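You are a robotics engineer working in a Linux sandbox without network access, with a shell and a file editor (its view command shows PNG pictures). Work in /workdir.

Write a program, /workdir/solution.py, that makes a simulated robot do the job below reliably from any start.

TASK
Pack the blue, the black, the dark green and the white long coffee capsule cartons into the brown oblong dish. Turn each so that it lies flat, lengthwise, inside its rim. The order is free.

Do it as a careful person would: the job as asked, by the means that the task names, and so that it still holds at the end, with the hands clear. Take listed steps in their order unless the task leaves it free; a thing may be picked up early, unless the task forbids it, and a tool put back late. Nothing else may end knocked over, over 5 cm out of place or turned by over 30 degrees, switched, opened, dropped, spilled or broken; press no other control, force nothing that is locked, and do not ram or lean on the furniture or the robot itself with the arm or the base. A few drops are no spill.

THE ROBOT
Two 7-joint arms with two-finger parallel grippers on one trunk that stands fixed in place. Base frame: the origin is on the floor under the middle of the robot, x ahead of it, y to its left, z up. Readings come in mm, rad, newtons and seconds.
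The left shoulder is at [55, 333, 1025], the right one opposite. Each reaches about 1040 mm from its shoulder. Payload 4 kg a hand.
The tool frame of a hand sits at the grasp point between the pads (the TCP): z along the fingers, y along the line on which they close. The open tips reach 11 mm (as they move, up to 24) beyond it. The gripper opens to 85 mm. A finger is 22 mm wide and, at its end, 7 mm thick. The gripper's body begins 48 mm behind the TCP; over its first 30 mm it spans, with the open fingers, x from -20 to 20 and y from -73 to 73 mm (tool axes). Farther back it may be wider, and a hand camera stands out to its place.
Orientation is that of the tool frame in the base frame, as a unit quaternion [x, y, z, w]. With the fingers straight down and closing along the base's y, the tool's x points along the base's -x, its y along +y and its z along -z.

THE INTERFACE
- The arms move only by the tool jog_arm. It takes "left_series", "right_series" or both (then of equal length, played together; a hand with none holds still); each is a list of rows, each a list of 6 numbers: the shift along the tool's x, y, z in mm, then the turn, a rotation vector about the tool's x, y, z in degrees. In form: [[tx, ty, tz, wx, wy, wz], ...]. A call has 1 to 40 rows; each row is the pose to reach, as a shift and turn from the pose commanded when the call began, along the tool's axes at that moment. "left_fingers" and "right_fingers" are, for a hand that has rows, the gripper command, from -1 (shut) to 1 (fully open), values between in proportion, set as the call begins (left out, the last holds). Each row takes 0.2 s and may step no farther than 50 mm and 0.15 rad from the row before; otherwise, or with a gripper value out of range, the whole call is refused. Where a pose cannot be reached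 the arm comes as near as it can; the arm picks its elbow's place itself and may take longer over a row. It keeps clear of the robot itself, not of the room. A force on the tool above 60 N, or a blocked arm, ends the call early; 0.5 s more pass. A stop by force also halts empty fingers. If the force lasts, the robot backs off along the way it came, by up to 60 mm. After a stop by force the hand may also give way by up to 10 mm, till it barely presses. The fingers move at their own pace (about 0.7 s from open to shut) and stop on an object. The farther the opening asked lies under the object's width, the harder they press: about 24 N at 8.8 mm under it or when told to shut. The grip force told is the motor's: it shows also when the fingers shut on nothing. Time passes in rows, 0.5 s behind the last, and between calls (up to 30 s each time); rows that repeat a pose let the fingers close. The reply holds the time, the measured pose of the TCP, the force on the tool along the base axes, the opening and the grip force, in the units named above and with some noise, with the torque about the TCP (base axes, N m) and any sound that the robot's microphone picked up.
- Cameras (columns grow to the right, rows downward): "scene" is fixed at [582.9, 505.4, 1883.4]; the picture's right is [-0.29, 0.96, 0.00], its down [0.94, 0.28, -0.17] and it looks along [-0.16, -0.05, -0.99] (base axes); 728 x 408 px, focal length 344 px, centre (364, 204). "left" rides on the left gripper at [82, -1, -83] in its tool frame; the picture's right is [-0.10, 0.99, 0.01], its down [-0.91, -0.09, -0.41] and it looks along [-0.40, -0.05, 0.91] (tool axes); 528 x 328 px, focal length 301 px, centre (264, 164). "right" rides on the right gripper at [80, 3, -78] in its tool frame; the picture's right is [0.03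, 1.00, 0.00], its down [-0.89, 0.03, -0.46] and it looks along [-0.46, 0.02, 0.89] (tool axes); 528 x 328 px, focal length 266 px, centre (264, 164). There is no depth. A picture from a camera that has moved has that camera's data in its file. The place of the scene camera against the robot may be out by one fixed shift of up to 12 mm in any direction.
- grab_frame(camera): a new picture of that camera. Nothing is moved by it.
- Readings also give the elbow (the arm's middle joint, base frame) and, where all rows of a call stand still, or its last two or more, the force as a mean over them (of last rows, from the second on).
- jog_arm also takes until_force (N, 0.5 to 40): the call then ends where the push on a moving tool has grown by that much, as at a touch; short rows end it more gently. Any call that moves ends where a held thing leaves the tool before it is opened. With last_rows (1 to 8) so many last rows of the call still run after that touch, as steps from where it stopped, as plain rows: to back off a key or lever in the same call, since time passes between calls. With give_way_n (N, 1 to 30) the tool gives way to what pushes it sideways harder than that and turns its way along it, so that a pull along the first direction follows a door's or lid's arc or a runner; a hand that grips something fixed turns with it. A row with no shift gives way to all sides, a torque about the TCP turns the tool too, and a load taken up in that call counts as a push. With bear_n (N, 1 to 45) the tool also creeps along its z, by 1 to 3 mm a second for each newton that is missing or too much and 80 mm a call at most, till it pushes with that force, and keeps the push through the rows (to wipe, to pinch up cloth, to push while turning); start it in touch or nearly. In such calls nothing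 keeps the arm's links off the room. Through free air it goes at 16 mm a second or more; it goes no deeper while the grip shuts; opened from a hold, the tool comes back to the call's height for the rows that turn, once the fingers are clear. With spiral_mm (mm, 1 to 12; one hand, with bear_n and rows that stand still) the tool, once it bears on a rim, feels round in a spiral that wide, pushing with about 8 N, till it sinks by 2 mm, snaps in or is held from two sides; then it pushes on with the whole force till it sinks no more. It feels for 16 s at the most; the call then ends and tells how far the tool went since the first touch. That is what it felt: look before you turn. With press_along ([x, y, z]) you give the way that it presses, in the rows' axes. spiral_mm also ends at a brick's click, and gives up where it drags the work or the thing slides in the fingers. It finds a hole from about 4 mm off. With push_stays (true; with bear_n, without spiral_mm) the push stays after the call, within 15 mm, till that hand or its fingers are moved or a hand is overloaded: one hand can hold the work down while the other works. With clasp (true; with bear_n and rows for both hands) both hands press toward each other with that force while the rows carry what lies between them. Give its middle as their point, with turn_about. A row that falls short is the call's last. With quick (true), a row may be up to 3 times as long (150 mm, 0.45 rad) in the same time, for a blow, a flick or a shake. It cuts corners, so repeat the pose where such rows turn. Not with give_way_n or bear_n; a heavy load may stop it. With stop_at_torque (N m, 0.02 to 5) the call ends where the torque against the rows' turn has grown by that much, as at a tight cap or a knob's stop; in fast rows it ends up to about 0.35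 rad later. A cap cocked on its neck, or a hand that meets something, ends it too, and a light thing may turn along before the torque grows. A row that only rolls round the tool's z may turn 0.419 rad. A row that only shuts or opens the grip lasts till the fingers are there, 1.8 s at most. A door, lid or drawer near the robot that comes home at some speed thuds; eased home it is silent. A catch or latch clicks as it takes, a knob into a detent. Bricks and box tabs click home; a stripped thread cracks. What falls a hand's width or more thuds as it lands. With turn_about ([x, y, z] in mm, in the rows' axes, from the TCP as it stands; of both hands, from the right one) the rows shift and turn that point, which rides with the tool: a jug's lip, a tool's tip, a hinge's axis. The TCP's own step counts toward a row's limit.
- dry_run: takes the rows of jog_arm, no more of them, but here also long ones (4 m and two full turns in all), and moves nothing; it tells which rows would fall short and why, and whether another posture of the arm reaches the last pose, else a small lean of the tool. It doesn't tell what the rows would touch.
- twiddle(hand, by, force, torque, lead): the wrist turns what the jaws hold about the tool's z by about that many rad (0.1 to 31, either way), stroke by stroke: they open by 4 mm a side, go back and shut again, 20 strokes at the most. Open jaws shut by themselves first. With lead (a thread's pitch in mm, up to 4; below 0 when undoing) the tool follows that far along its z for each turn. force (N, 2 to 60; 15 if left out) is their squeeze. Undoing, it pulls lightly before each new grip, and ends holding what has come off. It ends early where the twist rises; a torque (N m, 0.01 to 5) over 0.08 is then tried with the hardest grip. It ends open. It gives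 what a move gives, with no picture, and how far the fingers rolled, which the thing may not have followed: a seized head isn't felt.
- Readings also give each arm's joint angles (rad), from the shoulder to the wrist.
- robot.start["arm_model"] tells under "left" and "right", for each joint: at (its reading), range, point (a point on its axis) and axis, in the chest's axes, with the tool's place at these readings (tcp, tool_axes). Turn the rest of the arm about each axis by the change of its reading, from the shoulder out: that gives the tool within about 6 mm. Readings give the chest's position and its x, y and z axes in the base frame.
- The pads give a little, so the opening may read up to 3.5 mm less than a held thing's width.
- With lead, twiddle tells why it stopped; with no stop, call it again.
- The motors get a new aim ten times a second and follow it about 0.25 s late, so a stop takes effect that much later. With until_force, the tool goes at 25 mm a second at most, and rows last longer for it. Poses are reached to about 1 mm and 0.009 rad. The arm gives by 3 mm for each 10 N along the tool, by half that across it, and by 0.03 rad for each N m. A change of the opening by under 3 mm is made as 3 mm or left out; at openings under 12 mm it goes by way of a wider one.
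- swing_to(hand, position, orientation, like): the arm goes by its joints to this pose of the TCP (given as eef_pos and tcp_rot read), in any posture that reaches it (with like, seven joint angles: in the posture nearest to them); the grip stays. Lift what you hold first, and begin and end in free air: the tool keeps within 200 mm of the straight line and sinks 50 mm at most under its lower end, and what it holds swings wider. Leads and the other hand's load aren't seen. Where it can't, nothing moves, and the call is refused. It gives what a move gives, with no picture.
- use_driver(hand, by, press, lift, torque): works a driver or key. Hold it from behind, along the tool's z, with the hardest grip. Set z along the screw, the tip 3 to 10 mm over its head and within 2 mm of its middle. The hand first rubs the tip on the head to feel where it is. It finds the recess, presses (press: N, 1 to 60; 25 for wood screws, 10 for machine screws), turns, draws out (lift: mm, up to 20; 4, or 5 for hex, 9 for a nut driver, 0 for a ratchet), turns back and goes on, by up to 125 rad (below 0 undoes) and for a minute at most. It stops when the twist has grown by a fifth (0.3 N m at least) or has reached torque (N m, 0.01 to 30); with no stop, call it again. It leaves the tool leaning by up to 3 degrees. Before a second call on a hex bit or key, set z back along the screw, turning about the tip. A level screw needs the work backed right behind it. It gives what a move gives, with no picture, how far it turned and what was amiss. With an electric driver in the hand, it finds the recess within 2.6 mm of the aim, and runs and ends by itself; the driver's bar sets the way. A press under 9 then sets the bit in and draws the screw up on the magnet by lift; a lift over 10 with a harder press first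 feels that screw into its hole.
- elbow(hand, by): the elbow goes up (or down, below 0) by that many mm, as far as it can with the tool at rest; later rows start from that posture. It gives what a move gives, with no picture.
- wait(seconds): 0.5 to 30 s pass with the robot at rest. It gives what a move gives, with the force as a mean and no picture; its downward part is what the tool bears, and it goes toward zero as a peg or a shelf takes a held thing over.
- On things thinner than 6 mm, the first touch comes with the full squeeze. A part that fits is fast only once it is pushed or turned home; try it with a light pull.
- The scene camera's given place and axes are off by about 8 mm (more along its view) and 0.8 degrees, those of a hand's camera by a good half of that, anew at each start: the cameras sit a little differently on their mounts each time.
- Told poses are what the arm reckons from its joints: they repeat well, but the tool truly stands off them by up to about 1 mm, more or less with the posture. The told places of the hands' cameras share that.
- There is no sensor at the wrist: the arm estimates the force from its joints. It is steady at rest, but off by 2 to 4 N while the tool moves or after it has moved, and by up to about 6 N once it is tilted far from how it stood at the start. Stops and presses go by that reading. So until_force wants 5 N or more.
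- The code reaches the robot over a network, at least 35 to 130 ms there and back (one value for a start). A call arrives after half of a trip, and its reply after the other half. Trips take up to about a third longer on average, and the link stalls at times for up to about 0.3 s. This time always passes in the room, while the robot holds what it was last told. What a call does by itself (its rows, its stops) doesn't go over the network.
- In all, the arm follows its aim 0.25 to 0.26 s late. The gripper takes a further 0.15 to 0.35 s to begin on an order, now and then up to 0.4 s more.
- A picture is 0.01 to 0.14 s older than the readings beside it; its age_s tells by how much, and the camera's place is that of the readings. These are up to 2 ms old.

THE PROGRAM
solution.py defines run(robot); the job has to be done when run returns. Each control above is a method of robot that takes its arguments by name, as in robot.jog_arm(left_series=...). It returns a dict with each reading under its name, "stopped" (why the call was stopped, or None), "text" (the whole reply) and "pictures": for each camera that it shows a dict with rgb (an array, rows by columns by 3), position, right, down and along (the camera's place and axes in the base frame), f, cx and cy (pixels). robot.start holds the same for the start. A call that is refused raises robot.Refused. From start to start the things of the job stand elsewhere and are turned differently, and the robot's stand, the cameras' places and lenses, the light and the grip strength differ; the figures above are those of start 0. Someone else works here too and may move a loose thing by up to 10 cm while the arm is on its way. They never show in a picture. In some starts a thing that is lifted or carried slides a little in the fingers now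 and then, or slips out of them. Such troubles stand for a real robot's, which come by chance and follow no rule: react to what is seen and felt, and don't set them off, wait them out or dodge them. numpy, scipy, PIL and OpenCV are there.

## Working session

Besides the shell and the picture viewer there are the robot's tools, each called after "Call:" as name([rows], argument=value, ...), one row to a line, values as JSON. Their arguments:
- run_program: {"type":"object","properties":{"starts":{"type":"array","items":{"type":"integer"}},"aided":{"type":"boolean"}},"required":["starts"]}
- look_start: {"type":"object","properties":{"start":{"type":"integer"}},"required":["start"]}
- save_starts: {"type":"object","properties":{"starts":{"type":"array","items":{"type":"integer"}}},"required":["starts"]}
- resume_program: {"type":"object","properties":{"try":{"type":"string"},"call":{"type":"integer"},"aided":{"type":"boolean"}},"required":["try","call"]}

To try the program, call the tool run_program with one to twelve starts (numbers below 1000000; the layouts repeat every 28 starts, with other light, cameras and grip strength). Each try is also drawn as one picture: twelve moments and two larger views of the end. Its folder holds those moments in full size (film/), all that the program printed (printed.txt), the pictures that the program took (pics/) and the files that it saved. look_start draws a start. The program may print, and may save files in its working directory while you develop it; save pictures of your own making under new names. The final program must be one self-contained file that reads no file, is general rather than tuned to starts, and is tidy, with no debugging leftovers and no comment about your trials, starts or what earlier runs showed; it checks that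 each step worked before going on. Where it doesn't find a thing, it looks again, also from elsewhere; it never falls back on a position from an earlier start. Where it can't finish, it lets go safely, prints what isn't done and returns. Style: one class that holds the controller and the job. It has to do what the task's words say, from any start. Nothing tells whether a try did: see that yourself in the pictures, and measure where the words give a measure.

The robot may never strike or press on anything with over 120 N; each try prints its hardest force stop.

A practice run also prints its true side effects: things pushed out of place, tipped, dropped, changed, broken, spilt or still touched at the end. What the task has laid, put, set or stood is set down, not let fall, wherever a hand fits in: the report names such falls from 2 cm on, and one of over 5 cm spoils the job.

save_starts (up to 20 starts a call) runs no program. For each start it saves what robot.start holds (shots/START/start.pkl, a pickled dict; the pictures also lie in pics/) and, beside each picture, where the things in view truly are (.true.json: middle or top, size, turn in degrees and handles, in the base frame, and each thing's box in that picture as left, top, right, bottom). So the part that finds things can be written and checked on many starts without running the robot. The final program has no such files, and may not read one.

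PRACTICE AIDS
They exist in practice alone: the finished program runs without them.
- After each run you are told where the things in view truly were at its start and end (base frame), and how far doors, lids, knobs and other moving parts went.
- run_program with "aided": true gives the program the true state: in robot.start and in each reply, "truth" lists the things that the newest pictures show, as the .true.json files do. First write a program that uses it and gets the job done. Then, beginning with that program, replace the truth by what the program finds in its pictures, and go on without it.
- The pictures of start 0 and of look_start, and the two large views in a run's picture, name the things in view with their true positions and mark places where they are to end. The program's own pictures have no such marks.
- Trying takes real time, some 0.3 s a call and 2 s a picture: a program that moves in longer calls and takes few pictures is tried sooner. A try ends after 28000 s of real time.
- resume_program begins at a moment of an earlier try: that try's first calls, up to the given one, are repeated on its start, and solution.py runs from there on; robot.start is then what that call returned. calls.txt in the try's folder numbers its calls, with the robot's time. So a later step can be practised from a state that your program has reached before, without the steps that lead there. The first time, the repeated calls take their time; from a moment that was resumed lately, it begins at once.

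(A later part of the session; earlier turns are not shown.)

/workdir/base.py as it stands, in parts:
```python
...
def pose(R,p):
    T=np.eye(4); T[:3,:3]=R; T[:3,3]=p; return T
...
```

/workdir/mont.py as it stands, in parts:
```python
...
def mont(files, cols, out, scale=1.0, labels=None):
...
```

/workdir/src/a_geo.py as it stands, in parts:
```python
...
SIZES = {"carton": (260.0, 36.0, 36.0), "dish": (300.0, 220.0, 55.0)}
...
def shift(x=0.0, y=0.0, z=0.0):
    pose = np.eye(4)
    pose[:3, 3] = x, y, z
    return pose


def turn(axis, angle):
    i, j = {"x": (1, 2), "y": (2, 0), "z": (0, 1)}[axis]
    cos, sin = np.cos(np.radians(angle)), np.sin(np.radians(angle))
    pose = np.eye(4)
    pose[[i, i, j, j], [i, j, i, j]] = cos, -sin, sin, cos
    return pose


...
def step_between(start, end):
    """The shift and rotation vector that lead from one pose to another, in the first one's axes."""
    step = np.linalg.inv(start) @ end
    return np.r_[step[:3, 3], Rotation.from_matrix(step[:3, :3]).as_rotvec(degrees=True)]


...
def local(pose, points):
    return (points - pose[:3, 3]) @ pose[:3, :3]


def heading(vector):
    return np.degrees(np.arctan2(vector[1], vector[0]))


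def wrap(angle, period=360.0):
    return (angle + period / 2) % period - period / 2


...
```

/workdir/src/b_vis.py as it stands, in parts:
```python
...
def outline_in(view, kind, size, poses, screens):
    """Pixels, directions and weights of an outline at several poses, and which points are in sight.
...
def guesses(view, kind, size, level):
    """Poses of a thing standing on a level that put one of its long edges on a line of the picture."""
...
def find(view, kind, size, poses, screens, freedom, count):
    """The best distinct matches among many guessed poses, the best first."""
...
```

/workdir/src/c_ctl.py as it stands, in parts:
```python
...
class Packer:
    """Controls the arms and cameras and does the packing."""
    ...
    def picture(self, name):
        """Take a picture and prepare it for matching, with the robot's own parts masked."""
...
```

```bash
cd /workdir && cat tv.py; cat mont.py; cat mock.py; ls runs; ls runs/005_start20; du -sh runs
```

```text
exec(open('src/a_geo.py').read()+open('src/b_vis.py').read())
import pickle,json,os,sys,time
from mont import mont
def mkview(p,name):
    cam=np.eye(4); cam[:3,:3]=Rotation.from_matrix(np.c_[p['right'],p['down'],p['along']]).as_matrix(); cam[:3,3]=p['position']
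    lab=cv2.cvtColor(p['rgb'].astype(np.float32)/255,cv2.COLOR_RGB2Lab)*np.float32([1,1.5,1.5])
    return SimpleNamespace(name=name,camera=cam,focal=p['f'],centre=np.array([p['cx'],p['cy']])-.5,lab=lab,edges=edge_maps(lab,3 if name=='scene' else 5),lines=line_segments(lab),covered=np.zeros(lab.shape[:2],np.uint8))
def draw(im,v,kind,size,pose,col,sc=1):
    px,al,w,ins=outline_in(v,kind,size,pose[None],[])
    for p in px[0][w[0]>0]: cv2.circle(im,tuple(np.rint((p+.5)*sc-.5).astype(int).clip(-9999,9999).tolist()),1,col,-1)
if __name__=='__main__':
  for k in sorted(map(int,os.listdir('shots'))):
    s=pickle.load(open(f'shots/{k}/start.pkl','rb')); t=json.load(open(f'shots/{k}/pics/000_scene.true.json'))['things']
    t0=time.time(); v=mkview(s['pictures']['scene'],'scene'); o='%2d'%k
    for kind,n in (('dish',2),('carton',8)):
        size=np.array(SIZES[kind]); g=guesses(v,kind,size,760)
        tr=[np.array(x.get('top',x.get('centre'))) for x in t if ('top' in x if kind=='dish' else 'coffee' in x['name'])]
        o+=' |'
        for sc,p in find(v,kind,size,g,[],[8,5,8,0,0,3],n)[:6]:
            e=min(np.linalg.norm(x[:2]-p[:2,3]) for x in tr)
            o+=' %.2f%s'%(sc,'(%2d)'%e if e<45 else '(XX)')
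            if kind=='carton': o+='w%+.1f'%np.median(warmth(lid_colours(v,size,p)))
    print(o,len(g),'%.1fs'%(time.time()-t0))
import cv2, numpy as np, sys
def mont(files, cols, out, scale=1.0, labels=None):
    ims=[cv2.imread(f) if isinstance(f,str) else f for f in files]
    ims=[cv2.resize(i,None,fx=scale,fy=scale,interpolation=cv2.INTER_CUBIC if scale>1 else cv2.INTER_AREA) for i in ims]
    h=max(i.shape[0] for i in ims); w=max(i.shape[1] for i in ims)
    rows=(len(ims)+cols-1)//cols
    M=np.zeros((rows*h,cols*w,3),np.uint8)
    for k,i in enumerate(ims):
        i=i.copy()
        if labels: cv2.putText(i,str(labels[k]),(5,18),0,0.6,(0,255,255),2)
        M[k//cols*h:k//cols*h+i.shape[0],k%cols*w:k%cols*w+i.shape[1]]=i
    cv2.imwrite(out,M)
import sys,json,pickle,time,copy
from solution import *
class Mock:
    class Refused(Exception): pass
    def __init__(s,k):
        s.start=pickle.load(open(f'shots/{k}/start.pkl','rb')); s.t=json.load(open(f'shots/{k}/pics/000_scene.true.json'))['things']
        s.start['truth']=s.t; s.s=dict(s.start); s.held=None
    def grab_frame(s,camera): return {'truth':s.t}
    def jog_arm(s,**kw):
        h='left' if 'left_series' in kw else 'right'; rows=np.array(kw[h+'_series']); r=dict(s.s)
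        T=shift(*r[h+'_eef_pos']); T[:3,:3]=Rotation.from_quat(r[h+'_tcp_rot']).as_matrix()
        P=[T]+[T@motion(x) for x in rows]; assert len(rows)<=40
        for a,b in zip(P,P[1:]):
            d=step_between(a,b); assert np.linalg.norm(d[:3])<50 and np.linalg.norm(d[3:])<8.59,d
        E=P[-1]; r['time']+=.6+(max(.2*len(rows),apart(T,E)/25) if 'until_force' in kw else .2*len(rows))
        cs=[x for x in s.t if 'coffee' in x['name']]; cp=lambda x:shift(*x['centre'])@turn('z',x['yaw']+90)
        if s.held and 'until_force' in kw: E=shift(z=5)@E
        if h+'_fingers' in kw:
            w=(kw[h+'_fingers']+1)*42.5; r[h+'_width']=w; r[h+'_grasp_force']=0; s.held=None
            if 10<w<34:
                x=min(cs,key=lambda x:box_distance(local(cp(x),T[:3,3]),[130,18,18])); s.held=(x,np.linalg.inv(T)@cp(x)); r[h+'_width']=35; r[h+'_grasp_force']=14
        if s.held:
            C=E@s.held[1]; s.held[0]['centre']=list(C[:3,3]); s.held[0]['yaw']=heading(C[:3,0])-90
        if kw.get('until_force')==9:
            d=(E-T)[:3,3]; d/=np.linalg.norm(d); p0=(T@shift(z=12))[:3,3]; front=(E@shift(z=12))[:3,3]@d+12.5
            D=[x for x in s.t if 'top' in x][0]
            for x in sorted(cs,key=lambda x:np.array(x['centre'])@d):
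                c=np.array(x['centre'])
                if np.linalg.norm(c[:2]-D['top'][:2])<100 and c@d>p0@d:
                    c=c+d*max(0,front+18-c@d); x['centre']=list(c); front=c@d+18
        r[h+'_eef_pos']=list(E[:3,3]); r[h+'_tcp_rot']=list(Rotation.from_matrix(E[:3,:3]).as_quat()); s.s=r; return r
for k in (map(int,sys.argv[1:]) if sys.argv[1:] else range(28)):
    print('=====',k); t=time.time(); run(Mock(k)); print('cpu',round(time.time()-t))
003_start0
004_start0
005_start1
005_start11
005_start15
005_start17
005_start2
005_start20
005_start21
005_start24
005_start3
005_start5
005_start6
005_start7
calls.txt
film
film.png
log.pkl
pics
printed.txt
solution.py
519M	runs
```

```bash
cd /workdir && python3 -c "
import pickle,numpy as np
L=pickle.load(open('runs/005_start1/log.pkl','rb'))
for i,(n,kw,r) in enumerate(L):
    if n=='grab_frame': print(i,n,kw, list(r.keys()))
print(L[0][2].keys())
for t in L[0][2]['truth']: print(t)
r=[r for n,kw,r in L if n=='grab_frame'][0]
print({k:(v if k!='rgb' else v.shape) for k,v in list(r['pictures'].values())[0].items()})
print(r['text'])
"
```

```text
4 grab_frame {'camera': 'right'} ['stopped', 'text', 'taken', 'truth', 'pictures']
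6 grab_frame {'camera': 'right'} ['stopped', 'text', 'taken', 'truth', 'pictures']
8 grab_frame {'camera': 'right'} ['stopped', 'text', 'taken', 'truth', 'pictures']
10 grab_frame {'camera': 'right'} ['stopped', 'text', 'taken', 'truth', 'pictures']
11 grab_frame {'camera': 'scene'} ['stopped', 'text', 'taken', 'truth', 'pictures']
14 grab_frame {'camera': 'right'} ['stopped', 'text', 'taken', 'truth', 'pictures']
16 grab_frame {'camera': 'right'} ['stopped', 'text', 'taken', 'truth', 'pictures']
21 grab_frame {'camera': 'right'} ['stopped', 'text', 'taken', 'truth', 'pictures']
23 grab_frame {'camera': 'right'} ['stopped', 'text', 'taken', 'truth', 'pictures']
29 grab_frame {'camera': 'right'} ['stopped', 'text', 'taken', 'truth', 'pictures']
30 grab_frame {'camera': 'scene'} ['stopped', 'text', 'taken', 'truth', 'pictures']
32 grab_frame {'camera': 'right'} ['stopped', 'text', 'taken', 'truth', 'pictures']
34 grab_frame {'camera': 'right'} ['stopped', 'text', 'taken', 'truth', 'pictures']
39 grab_frame {'camera': 'right'} ['stopped', 'text', 'taken', 'truth', 'pictures']
41 grab_frame {'camera': 'right'} ['stopped', 'text', 'taken', 'truth', 'pictures']
47 grab_frame {'camera': 'right'} ['stopped', 'text', 'taken', 'truth', 'pictures']
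48 grab_frame {'camera': 'scene'} ['stopped', 'text', 'taken', 'truth', 'pictures']
50 grab_frame {'camera': 'right'} ['stopped', 'text', 'taken', 'truth', 'pictures']
55 grab_frame {'camera': 'right'} ['stopped', 'text', 'taken', 'truth', 'pictures']
56 grab_frame {'camera': 'scene'} ['stopped', 'text', 'taken', 'truth', 'pictures']
58 grab_frame {'camera': 'right'} ['stopped', 'text', 'taken', 'truth', 'pictures']
60 grab_frame {'camera': 'right'} ['stopped', 'text', 'taken', 'truth', 'pictures']
65 grab_frame {'camera': 'right'} ['stopped', 'text', 'taken', 'truth', 'pictures']
67 grab_frame {'camera': 'right'} ['stopped', 'text', 'taken', 'truth', 'pictures']
73 grab_frame {'camera': 'right'} ['stopped', 'text', 'taken', 'truth', 'pictures']
74 grab_frame {'camera': 'scene'} ['stopped', 'text', 'taken', 'truth', 'pictures']
76 grab_frame {'camera': 'right'} ['stopped', 'text', 'taken', 'truth', 'pictures']
81 grab_frame {'camera': 'right'} ['stopped', 'text', 'taken', 'truth', 'pictures']
82 grab_frame {'camera': 'scene'} ['stopped', 'text', 'taken', 'truth', 'pictures']
84 grab_frame {'camera': 'right'} ['stopped', 'text', 'taken', 'truth', 'pictures']
86 grab_frame {'camera': 'right'} ['stopped', 'text', 'taken', 'truth', 'pictures']
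91 grab_frame {'camera': 'right'} ['stopped', 'text', 'taken', 'truth', 'pictures']
93 grab_frame {'camera': 'right'} ['stopped', 'text', 'taken', 'truth', 'pictures']
99 grab_frame {'camera': 'right'} ['stopped', 'text', 'taken', 'truth', 'pictures']
100 grab_frame {'camera': 'scene'} ['stopped', 'text', 'taken', 'truth', 'pictures']
dict_keys(['stopped', 'text', 'time', 'left_eef_pos', 'left_tcp_rot', 'left_force', 'left_wrist_torque', 'left_width', 'left_grasp_force', 'left_joint angles', 'left_elbow', 'right_eef_pos', 'right_tcp_rot', 'right_force', 'right_wrist_torque', 'right_width', 'right_grasp_force', 'right_joint angles', 'right_elbow', 'chest position', 'chest axes', 'truth', 'pictures', 'arm_model'])
{'name': 'coffee capsule box', 'centre': [209.0, -781.0, 782.0], 'size': [36.0, 260.0, 36.0], 'yaw': -28.0, 'tilt': 0, 'foot_top_z': [764.0, 800.0]}
{'name': 'gratin dish', 'top': [511.0, -573.0, 770.0], 'size': [208.0, 288.0], 'yaw': -16.0}
{'name': 'coffee capsule box', 'centre': [659.0, -325.0, 782.0], 'size': [36.0, 260.0, 36.0], 'yaw': -132.0, 'tilt': 0, 'foot_top_z': [764.0, 800.0]}
{'name': 'coffee capsule box', 'centre': [117.0, -717.0, 782.0], 'size': [36.0, 260.0, 36.0], 'yaw': 134.0, 'tilt': 0, 'foot_top_z': [764.0, 800.0]}
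{'name': 'coffee capsule box', 'centre': [513.0, -205.0, 782.0], 'size': [36.0, 260.0, 36.0], 'yaw': 133.0, 'tilt': 0, 'foot_top_z': [764.0, 800.0]}
{'position': array([ 510.5, -608.4, 1199.4]), 'right': array([-0.9074,  0.4187,  0.0362]), 'down': array([0.4184, 0.8915, 0.1743]), 'along': array([ 0.0406,  0.1734, -0.984 ]), 'f': 260.9, 'cx': 264.0, 'cy': 164.0, 'age_s': 0.051, 'rgb': (328, 528, 3)}
taken
```

```bash
cd /workdir && python3 -c "
import pickle,numpy as np,cv2
from mont import mont
L=pickle.load(open('runs/005_start1/log.pkl','rb'))
ims=[];lab=[]
for i,(n,kw,r) in enumerate(L):
    if n=='grab_frame' and kw['camera']!='scene':
        ims.append(list(r['pictures'].values())[0]['rgb'][...,::-1]); lab.append(i)
mont(ims[:12],3,'v/m1.png',1,lab[:12]); mont(ims[12:],3,'v/m2.png',1,lab[12:])
"
```

```text
(no output)
```

View /workdir/v/m1.png

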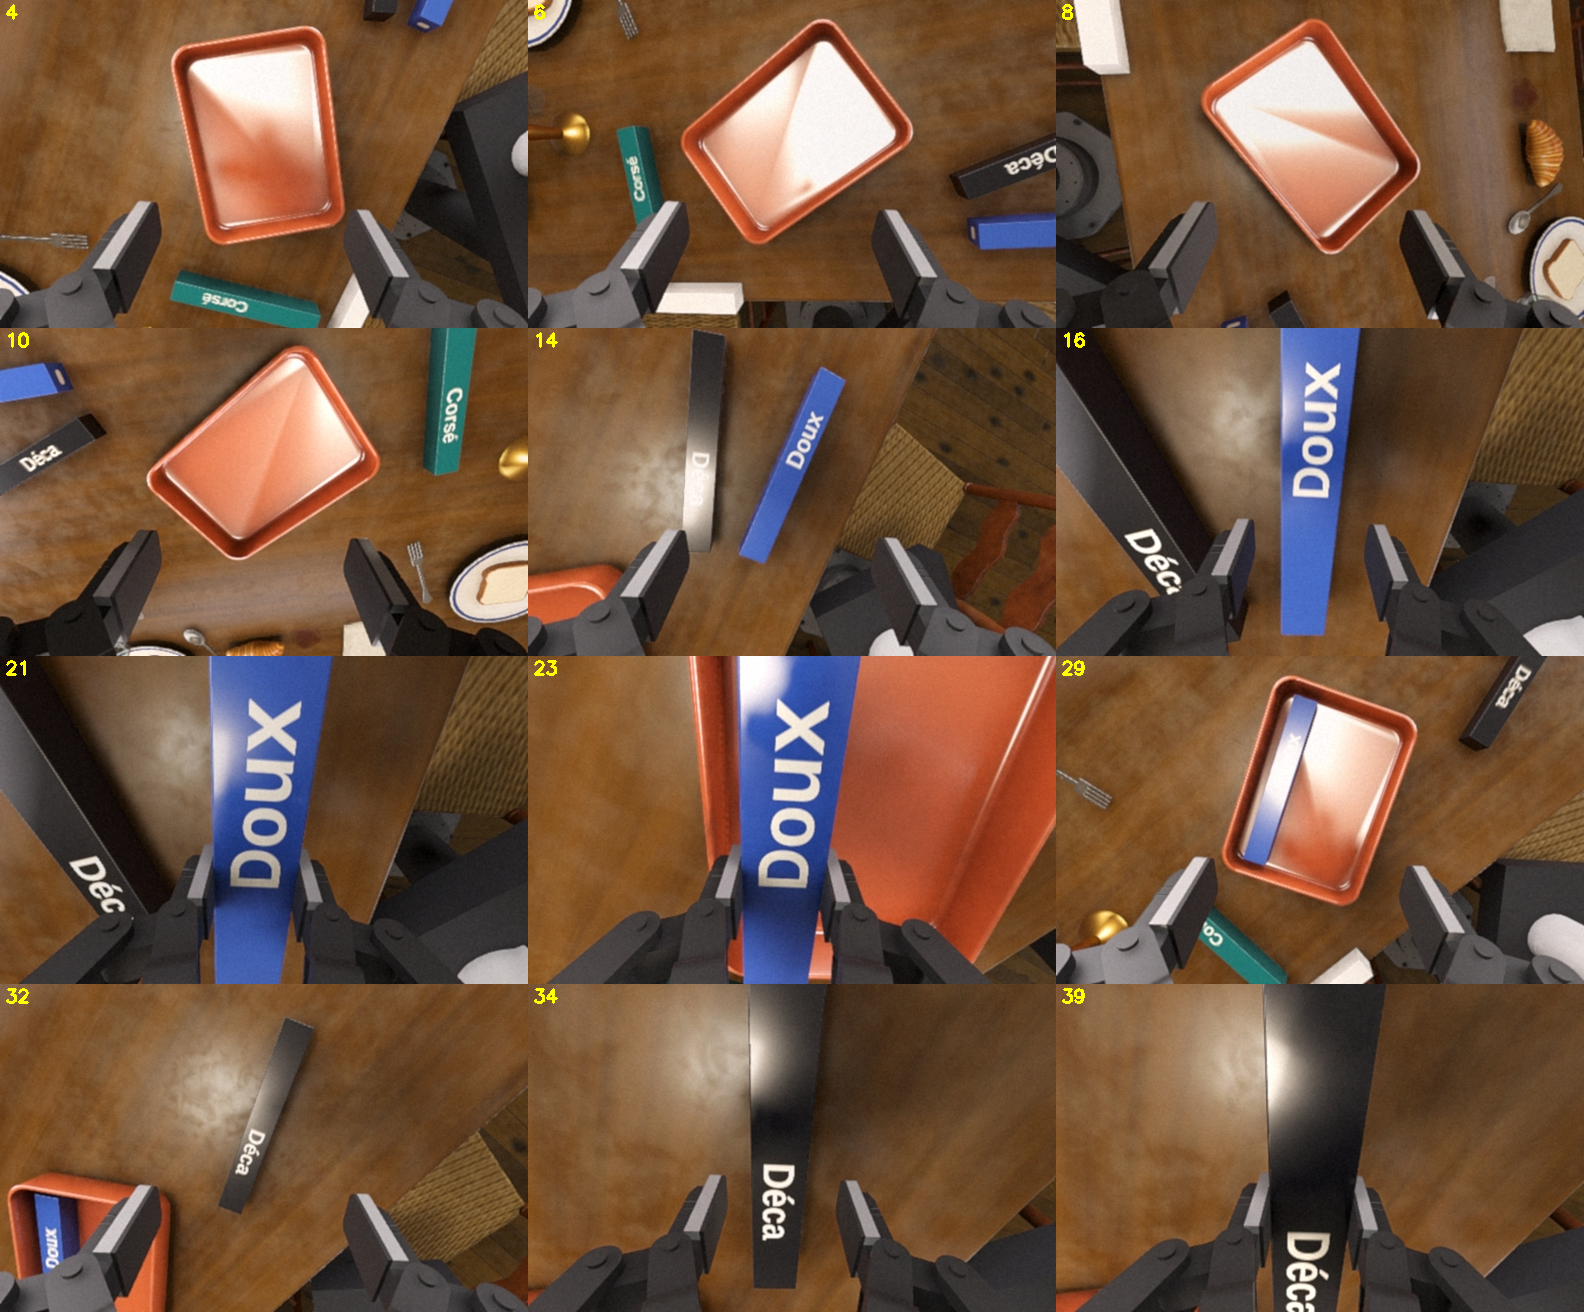

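View /workdir/v/m2.png

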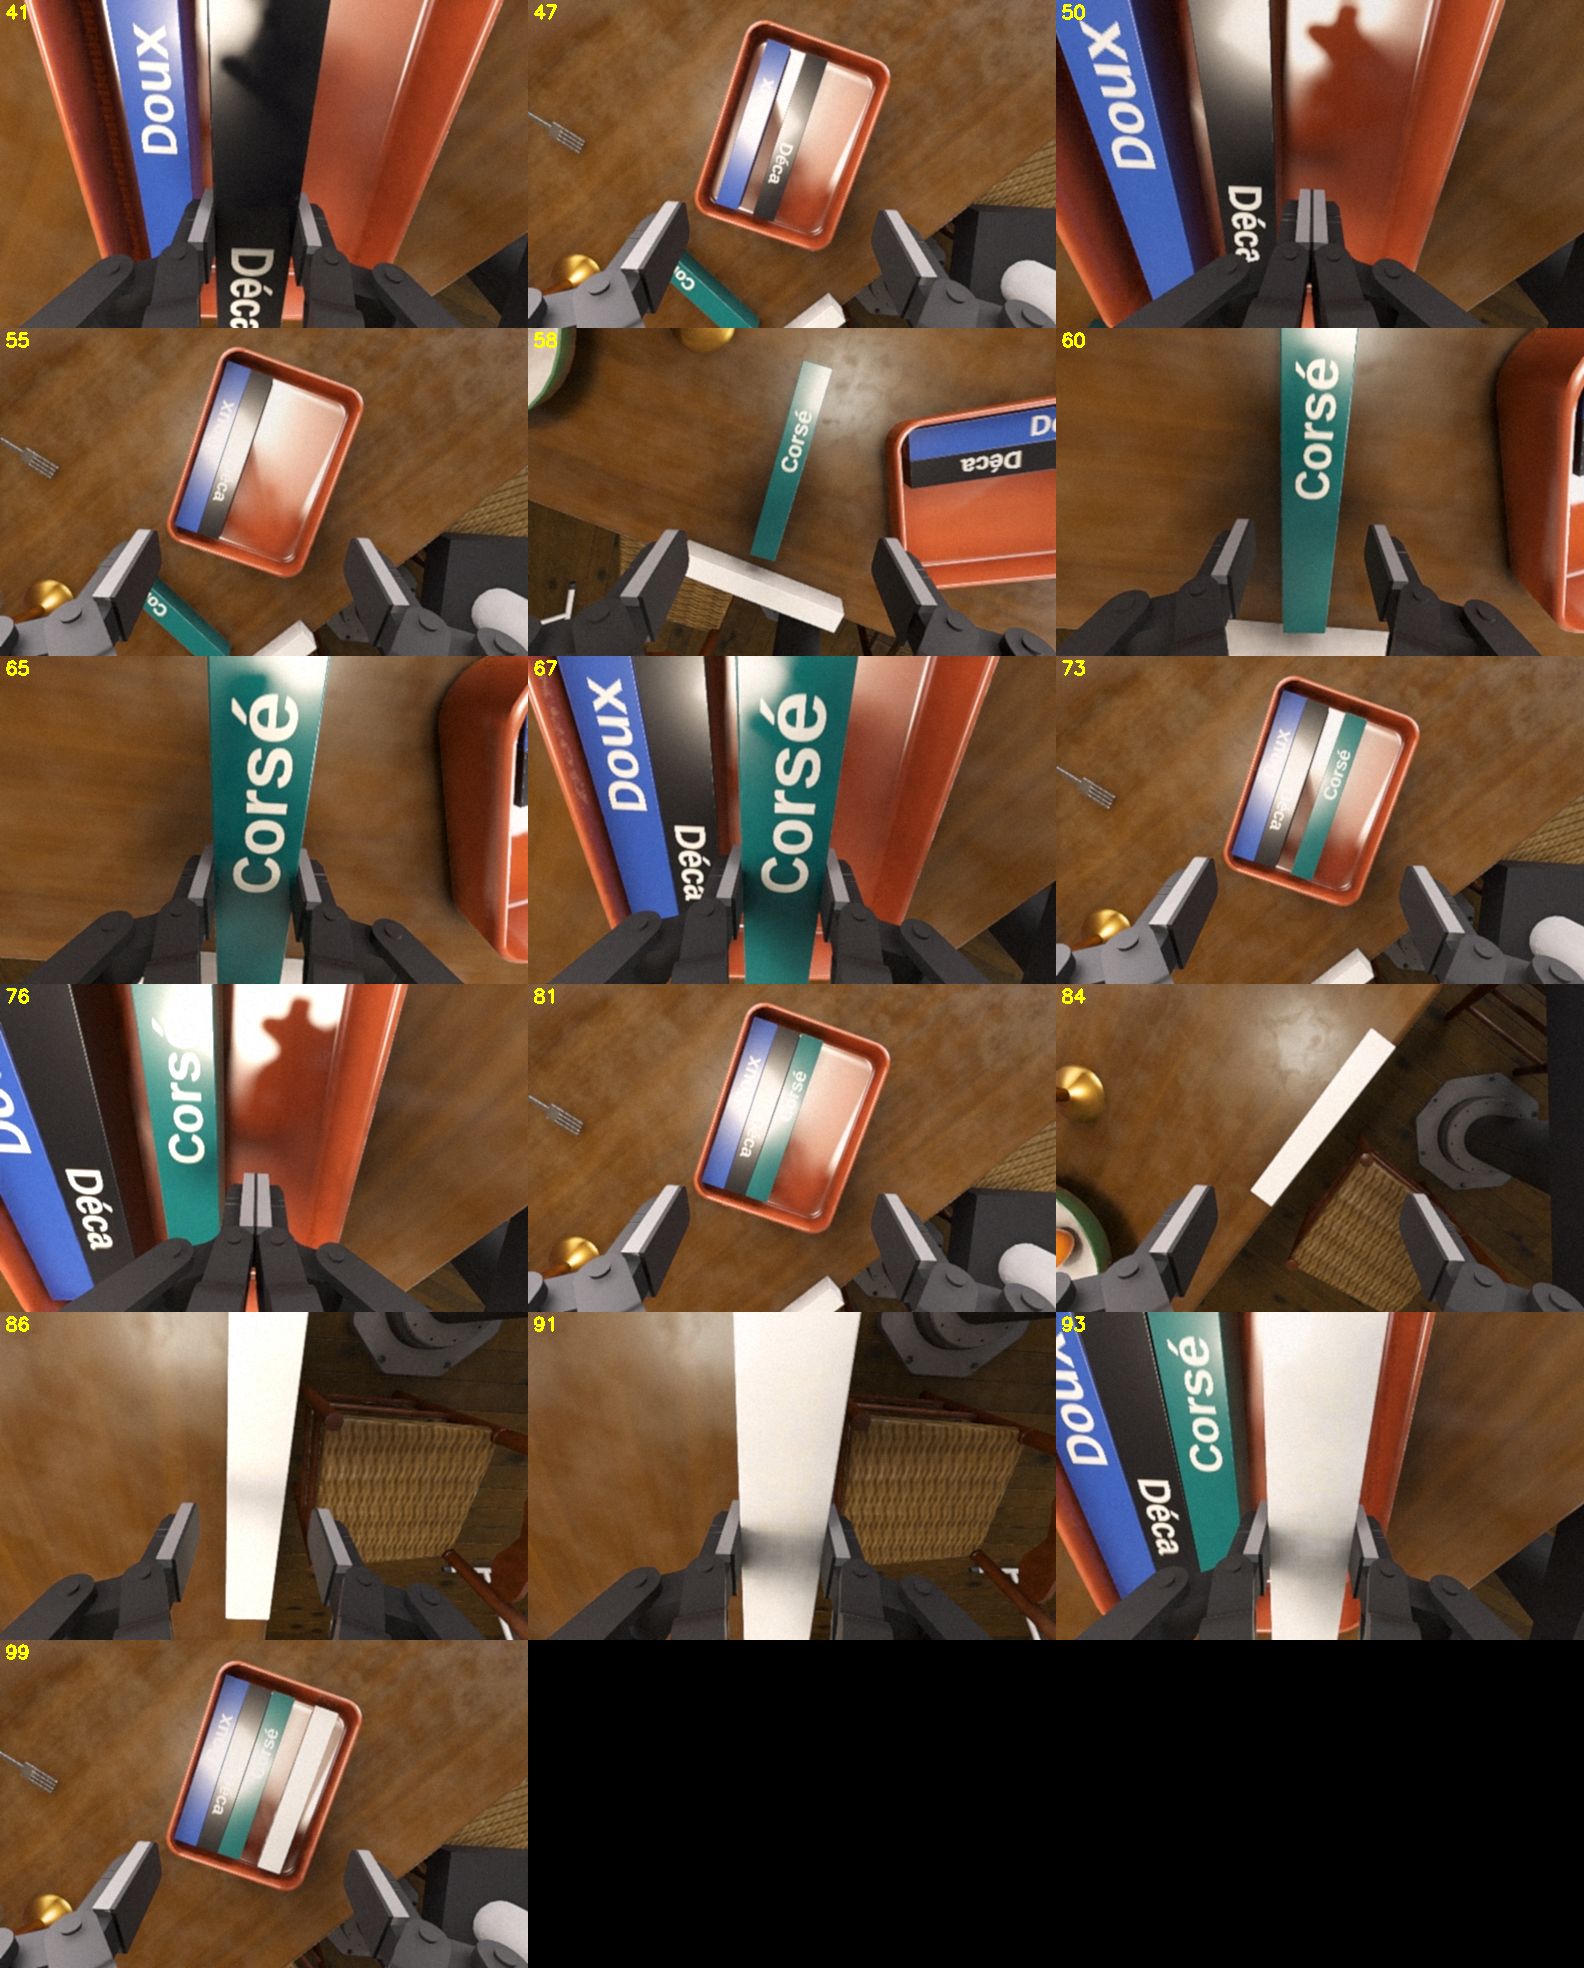

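```bash
cd /workdir && cat > rp.py <<'EOF'
import pickle,sys,time,os,glob
from mont import mont
exec(''.join(open('src/'+f).read() for f in ('a_geo.py','b_vis.py','c_ctl.py','d_job.py')))
class Replay:
    def __init__(s,path):
        s.L=pickle.load(open(path+'/log.pkl','rb')); s.start=s.L[0][2]
        s.pics=[i for i,(n,kw,r) in enumerate(s.L) if n=='grab_frame']
    def grab_frame(s,camera): return s.L[s.i][2]
    def view(s,P,i):
        s.i=i; P.state=[r for n,kw,r in s.L[:i] if 'left_eef_pos' in r][-1]
        name=s.L[i][1]['camera']
        if name!='scene': P.hand=name
        return P.picture(name)
    def truth(s,i):
        tr=s.L[i][2]['truth']; D=None; C=[]
        for x in tr:
            if 'top' in x: D=shift(*x['top'])@shift(z=21.5)@turn('z',x['yaw']+90)
            elif 'coffee' in x['name']: C.append(shift(*x['centre'])@turn('z',x['yaw']+90))
        return D,C
    def image(s,i): return np.ascontiguousarray(list(s.L[i][2]['pictures'].values())[0]['rgb'][...,::-1])
def draw(im,v,kind,size,pose,col,sc=1,screens=[]):
    px,al,w,ins=outline_in(v,kind,size,pose[None],screens)
    for p in px[0][(w[0]>0)&ins[0]]: cv2.circle(im,tuple(np.rint((p+.5)*sc-.5).astype(int).clip(-9999,9999).tolist()),1,col,-1)
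def perr(T,P):
    e=step_between(T,P); return np.r_[local(T,P[:3,3]),wrap(heading(P[:3,0])-heading(T[:3,0]),180)]
RUNS=sorted(glob.glob('runs/005_start*'),key=lambda p:int(p.split('start')[1]))
np.set_printoptions(precision=1,suppress=True,linewidth=200)
EOF
cat > t1.py <<'EOF'
from rp import *
ims=[]
for path in RUNS:
    R=Replay(path); P=Packer(R)
    D,C=R.truth(R.pics[0]); size=np.array(SIZES['dish'])
    views=[]; o=path
    for i in R.pics[:4]:
        v=R.view(P,i); t=time.time()
        g=guesses(v,'dish',size,760)
        m=find(v,'dish',size,g,[],[8,8,15,0,0,3,3,3],2)
        print(path,i,len(g),[(round(x.score,2),perr(D,x.pose)) for x in m],round(time.time()-t,1))
        im=R.image(i).copy(); draw(im,v,'dish',m[0].size,m[0].pose,(0,255,0)); ims.append(im)
mont(ims[:24],4,'v/m1.png',.75); mont(ims[24:],4,'v/m2.png',.75)
EOF
python3 t1.py
```

```text
runs/005_start1 4 7378 [(np.float64(0.97), array([ 3.3, -0.6, -8.5,  0.6])), (np.float64(0.55), array([ 322.7, -123.2,   -3.3,   64.9]))] 0.1
runs/005_start1 6 8374 [(np.float64(0.98), array([ 7.3, -1.5, -9.5,  0.6])), (np.float64(0.59), array([150. , 332.1,  -3.8, -29.9]))] 0.1
runs/005_start1 8 9688 [(np.float64(0.98), array([  0.4,  -0.3, -10.1,   0.5])), (np.float64(0.79), array([ 0.6,  6.7, -7.7,  0.6]))] 0.1
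runs/005_start1 10 12942 [(np.float64(0.98), array([-3. , -1. , -9.9,  0.6])), (np.float64(0.98), array([ -3.1,  -1.2, -10.4,   0.5]))] 0.1
runs/005_start2 4 8982 [(np.float64(1.0), array([ 1.8, -1.3, -3.2,  0. ])), (np.float64(0.7), array([  1.5, -20.5,   1.4,  -0.2]))] 0.1
runs/005_start2 6 8566 [(np.float64(0.96), array([ 2.5, -0.6, -3.3,  0.9])), (np.float64(0.67), array([  1. , -15.5,   1.7,  -7.8]))] 0.1
runs/005_start2 8 9442 [(np.float64(0.93), array([ 0.9,  2.6, -1.4,  0.9])), (np.float64(0.63), array([  1.9, -41. ,   0.4,   0.1]))] 0.1
runs/005_start2 10 12652 [(np.float64(1.0), array([ 2.9, -0.2, -2.1,  0.2])), (np.float64(0.65), array([  2. , -12.9,   1. ,  -7.5]))] 0.1
runs/005_start3 4 10262 [(np.float64(0.97), array([ 0.2, -0.5,  1.1, -0.4])), (np.float64(0.69), array([ 0.4, 42.8,  0.5, -0.5]))] 0.1
runs/005_start3 6 6406 [(np.float64(1.0), array([ 1.8, -3.1, -7.4, -0.4])), (np.float64(0.54), array([ 109.8, -416.8,    1.1,   40. ]))] 0.1
runs/005_start3 8 7346 [(np.float64(1.0), array([ 3.6, -2.1, -1.9, -0.3])), (np.float64(0.7), array([  3.5, -36. ,  -0.9,  -0.4]))] 0.1
runs/005_start3 10 7208 [(np.float64(1.01), array([ 3.6, -2.3, -3.6, -0.3])), (np.float64(0.6), array([-485.1, -184.1,    0.9,  -83.5]))] 0.1
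runs/005_start5 4 20546 [(np.float64(0.93), array([ 1.4, -0.9, -3.8, -0.4])), (np.float64(0.63), array([ 546.3, -450.1,   -8.8,   81.9]))] 0.2
runs/005_start5 6 5970 [(np.float64(0.96), array([ 4.3, -4.2, -1.4, -0.4])), (np.float64(0.63), array([  -4.3, -225.1,   -4.7,   -0.7]))] 0.1
runs/005_start5 8 19680 [(np.float64(0.94), array([ 3.6,  0.4, -0.9,  0.5])), (np.float64(0.89), array([ 3.7, -9.8,  1.1, -0.4]))] 0.2
runs/005_start5 10 11562 [(np.float64(0.94), array([ 7. , -4.5, -7. , -0.6])), (np.float64(0.6), array([ 13.5, 217.2,  -7.9,  -0.7]))] 0.1
runs/005_start6 4 12538 [(np.float64(0.93), array([-4.5, -2.4,  2. ,  0.5])), (np.float64(0.83), array([ -4.5, -19.2,   5.7,   0.6]))] 0.1
runs/005_start6 6 7376 [(np.float64(0.95), array([-4.7,  0. , -7.1,  0.6])), (np.float64(0.58), array([411.6, 227.6,   4.4,  -1.3]))] 0.1
runs/005_start6 8 6712 [(np.float64(0.97), array([ 2. , -2.2, -6.4,  0.4])), (np.float64(0.53), array([-290.4,  334. ,    4.5,   61.3]))] 0.1
runs/005_start6 10 6706 [(np.float64(0.94), array([ 0.5,  2.5, -3.4,  0.5])), (np.float64(0.53), array([-406.8, -141.1,    3.9,   83.2]))] 0.1
runs/005_start7 4 9754 [(np.float64(0.96), array([ 2.3,  4.3, -6.5, -0.1])), (np.float64(0.95), array([ 2.5,  7.3, -8.4, -0.6]))] 0.1
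runs/005_start7 6 20294 [(np.float64(0.93), array([ 0.8, -3.1, -3.4, -0.4])), (np.float64(0.86), array([ 0.7,  8.1,  0.4, -0.7]))] 0.2
runs/005_start7 8 9674 [(np.float64(0.98), array([ 0.4,  0.1, -8.6,  0.1])), (np.float64(0.6), array([301. , 187.8,  -8.9,  -0.1]))] 0.1
runs/005_start7 10 9906 [(np.float64(0.98), array([ -1.1,  -0.8, -10. ,   0.5])), (np.float64(0.6), array([ 358.1, -198.2,   -7. ,  -43.8]))] 0.1
runs/005_start11 4 8980 [(np.float64(0.96), array([-0.6, -2.6, -1.3,  0.5])), (np.float64(0.83), array([  0.4, -25.8,  -1. ,   5.6]))] 0.1
runs/005_start11 6 5256 [(np.float64(0.96), array([2.5, 2.2, 2.4, 0.1])), (np.float64(0.59), array([ 2.4, 33.8,  2.7,  0.4]))] 0.1
runs/005_start11 8 7762 [(np.float64(0.97), array([ 0.6, -1. ,  3.3,  0.5])), (np.float64(0.69), array([  1.3, -11.6,   5.2,   5.9]))] 0.1
runs/005_start11 10 9650 [(np.float64(0.98), array([ 3. , -3.3, -0.8,  0.3])), (np.float64(0.8), array([  4.8, -30.6,  -0.9,   5.4]))] 0.1
runs/005_start15 4 5854 [(np.float64(0.98), array([-4.9, -7. , -8.9,  1.2])), (np.float64(0.63), array([-19.7, 208.5,  -1.3,   0.1]))] 0.1
runs/005_start15 6 11570 [(np.float64(0.97), array([  4.9, -11.8,  -3.5,   0.2])), (np.float64(0.58), array([-290.2,  -34.9,   -5.6,   88.2]))] 0.1
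runs/005_start15 8 17310 [(np.float64(0.97), array([-1. , 11. , -6. ,  0.4])), (np.float64(0.62), array([809.9, 243. ,  -6.3,  25.1]))] 0.2
runs/005_start15 10 5984 [(np.float64(0.99), array([ 3.2,  5.7, -8. ,  1.1])), (np.float64(0.6), array([-257.5,   59.8,   -7.1,  -88.5]))] 0.1
runs/005_start17 4 8484 [(np.float64(0.99), array([  1.8,   1.6, -11.4,   0.4])), (np.float64(0.96), array([ 2.4, -6. , -5. ,  0.4]))] 0.1
runs/005_start17 6 5402 [(np.float64(0.98), array([-3.2, -5.3, -7.6,  0.6])), (np.float64(0.56), array([  11.7, -223.6,   -5.3,    1.2]))] 0.1
runs/005_start17 8 7552 [(np.float64(1.0), array([ -3.4,   2.9, -15.3,   0.5])), (np.float64(0.89), array([-4.1, -8.9, -5.7, -1.9]))] 0.1
runs/005_start17 10 10268 [(np.float64(0.99), array([-4.6,  7.9, -7.8,  0.5])), (np.float64(0.95), array([-1.7, -2.2, -2.8,  0.5]))] 0.1
runs/005_start20 4 8098 [(np.float64(0.95), array([ 0.4,  5.9, -0.9, -0.2])), (np.float64(0.9), array([ 1.6, -2.9, -3.5,  0. ]))] 0.1
runs/005_start20 6 6460 [(np.float64(0.94), array([-0.5, -0.1,  0.9, -0.5])), (np.float64(0.55), array([ 125.7, -366. ,    3.9,   33.2]))] 0.1
runs/005_start20 8 4250 [(np.float64(0.94), array([-2.3, -4.4,  1.2, -0.4])), (np.float64(0.51), array([  -9.6, -219.4,    3.4,   -0.4]))] 0.1
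runs/005_start20 10 20024 [(np.float64(0.87), array([-5.2, -0.2, -2.9, -0.2])), (np.float64(0.85), array([1355.6, 3084.6,   15.7,   -6.1]))] 0.2
runs/005_start21 4 9074 [(np.float64(0.96), array([ -3.3,   0.5, -12.9,  -0.3])), (np.float64(0.94), array([ -3. ,  -6.1, -14.4,  -0.4]))] 0.1
runs/005_start21 6 11464 [(np.float64(0.94), array([ -0.6,   8.1, -14.5,  -0.4])), (np.float64(0.62), array([130.7, 364.2, -10. ,  72.8]))] 0.1
runs/005_start21 8 10794 [(np.float64(0.93), array([ 1. ,  4.9, -8.3,  0.3])), (np.float64(0.86), array([ 0.9, -8.5, -4.4, -0.4]))] 0.1
runs/005_start21 10 6648 [(np.float64(0.94), array([ 4.2, -3.7, -9. , -0.3])), (np.float64(0.6), array([-240.6,   63.2,   -9.7,   89.6]))] 0.1
runs/005_start24 4 11370 [(np.float64(0.98), array([ 0.6,  4.3, -7.3, -0.2])), (np.float64(0.93), array([  0. ,  10.9, -14. ,   0.2]))] 0.1
runs/005_start24 6 9146 [(np.float64(0.96), array([ -2.1,   9.1, -15.6,  -0.2])), (np.float64(0.96), array([ -2.5,   3.4, -12. ,   1.3]))] 0.1
runs/005_start24 8 8930 [(np.float64(0.98), array([-4.7, -1.9, -8.9,  0.1])), (np.float64(0.92), array([ -4.1,   3.3, -12.4,   1.8]))] 0.1
runs/005_start24 10 13090 [(np.float64(0.97), array([ 2.3, -3.6, -9.9, -0. ])), (np.float64(0.92), array([  3.2,   2.9, -13.6,   0.2]))] 0.1
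```

```bash
cd /workdir && cat > t2.py <<'EOF'
from rp import *
ims=[]
for path in [RUNS[k] for k in (0,5,8,10,11,9)]:
    R=Replay(path); P=Packer(R)
    D,C=R.truth(R.pics[0]); size=np.array(SIZES['dish'])
    for i in R.pics[1:2]:
        v=R.view(P,i)
        m=find(v,'dish',size,guesses(v,'dish',size,760),[],[8,8,15,0,0,3,3,3],2)
        im=cv2.resize(R.image(i),None,fx=2.2,fy=2.2,interpolation=cv2.INTER_CUBIC); draw(im,v,'dish',m[0].size,m[0].pose,(0,255,0),2.2); ims.append(im[:600,260:900])
mont(ims,3,'v/m1.png',1)
EOF
python3 t2.py
```

```text
(no output)
```

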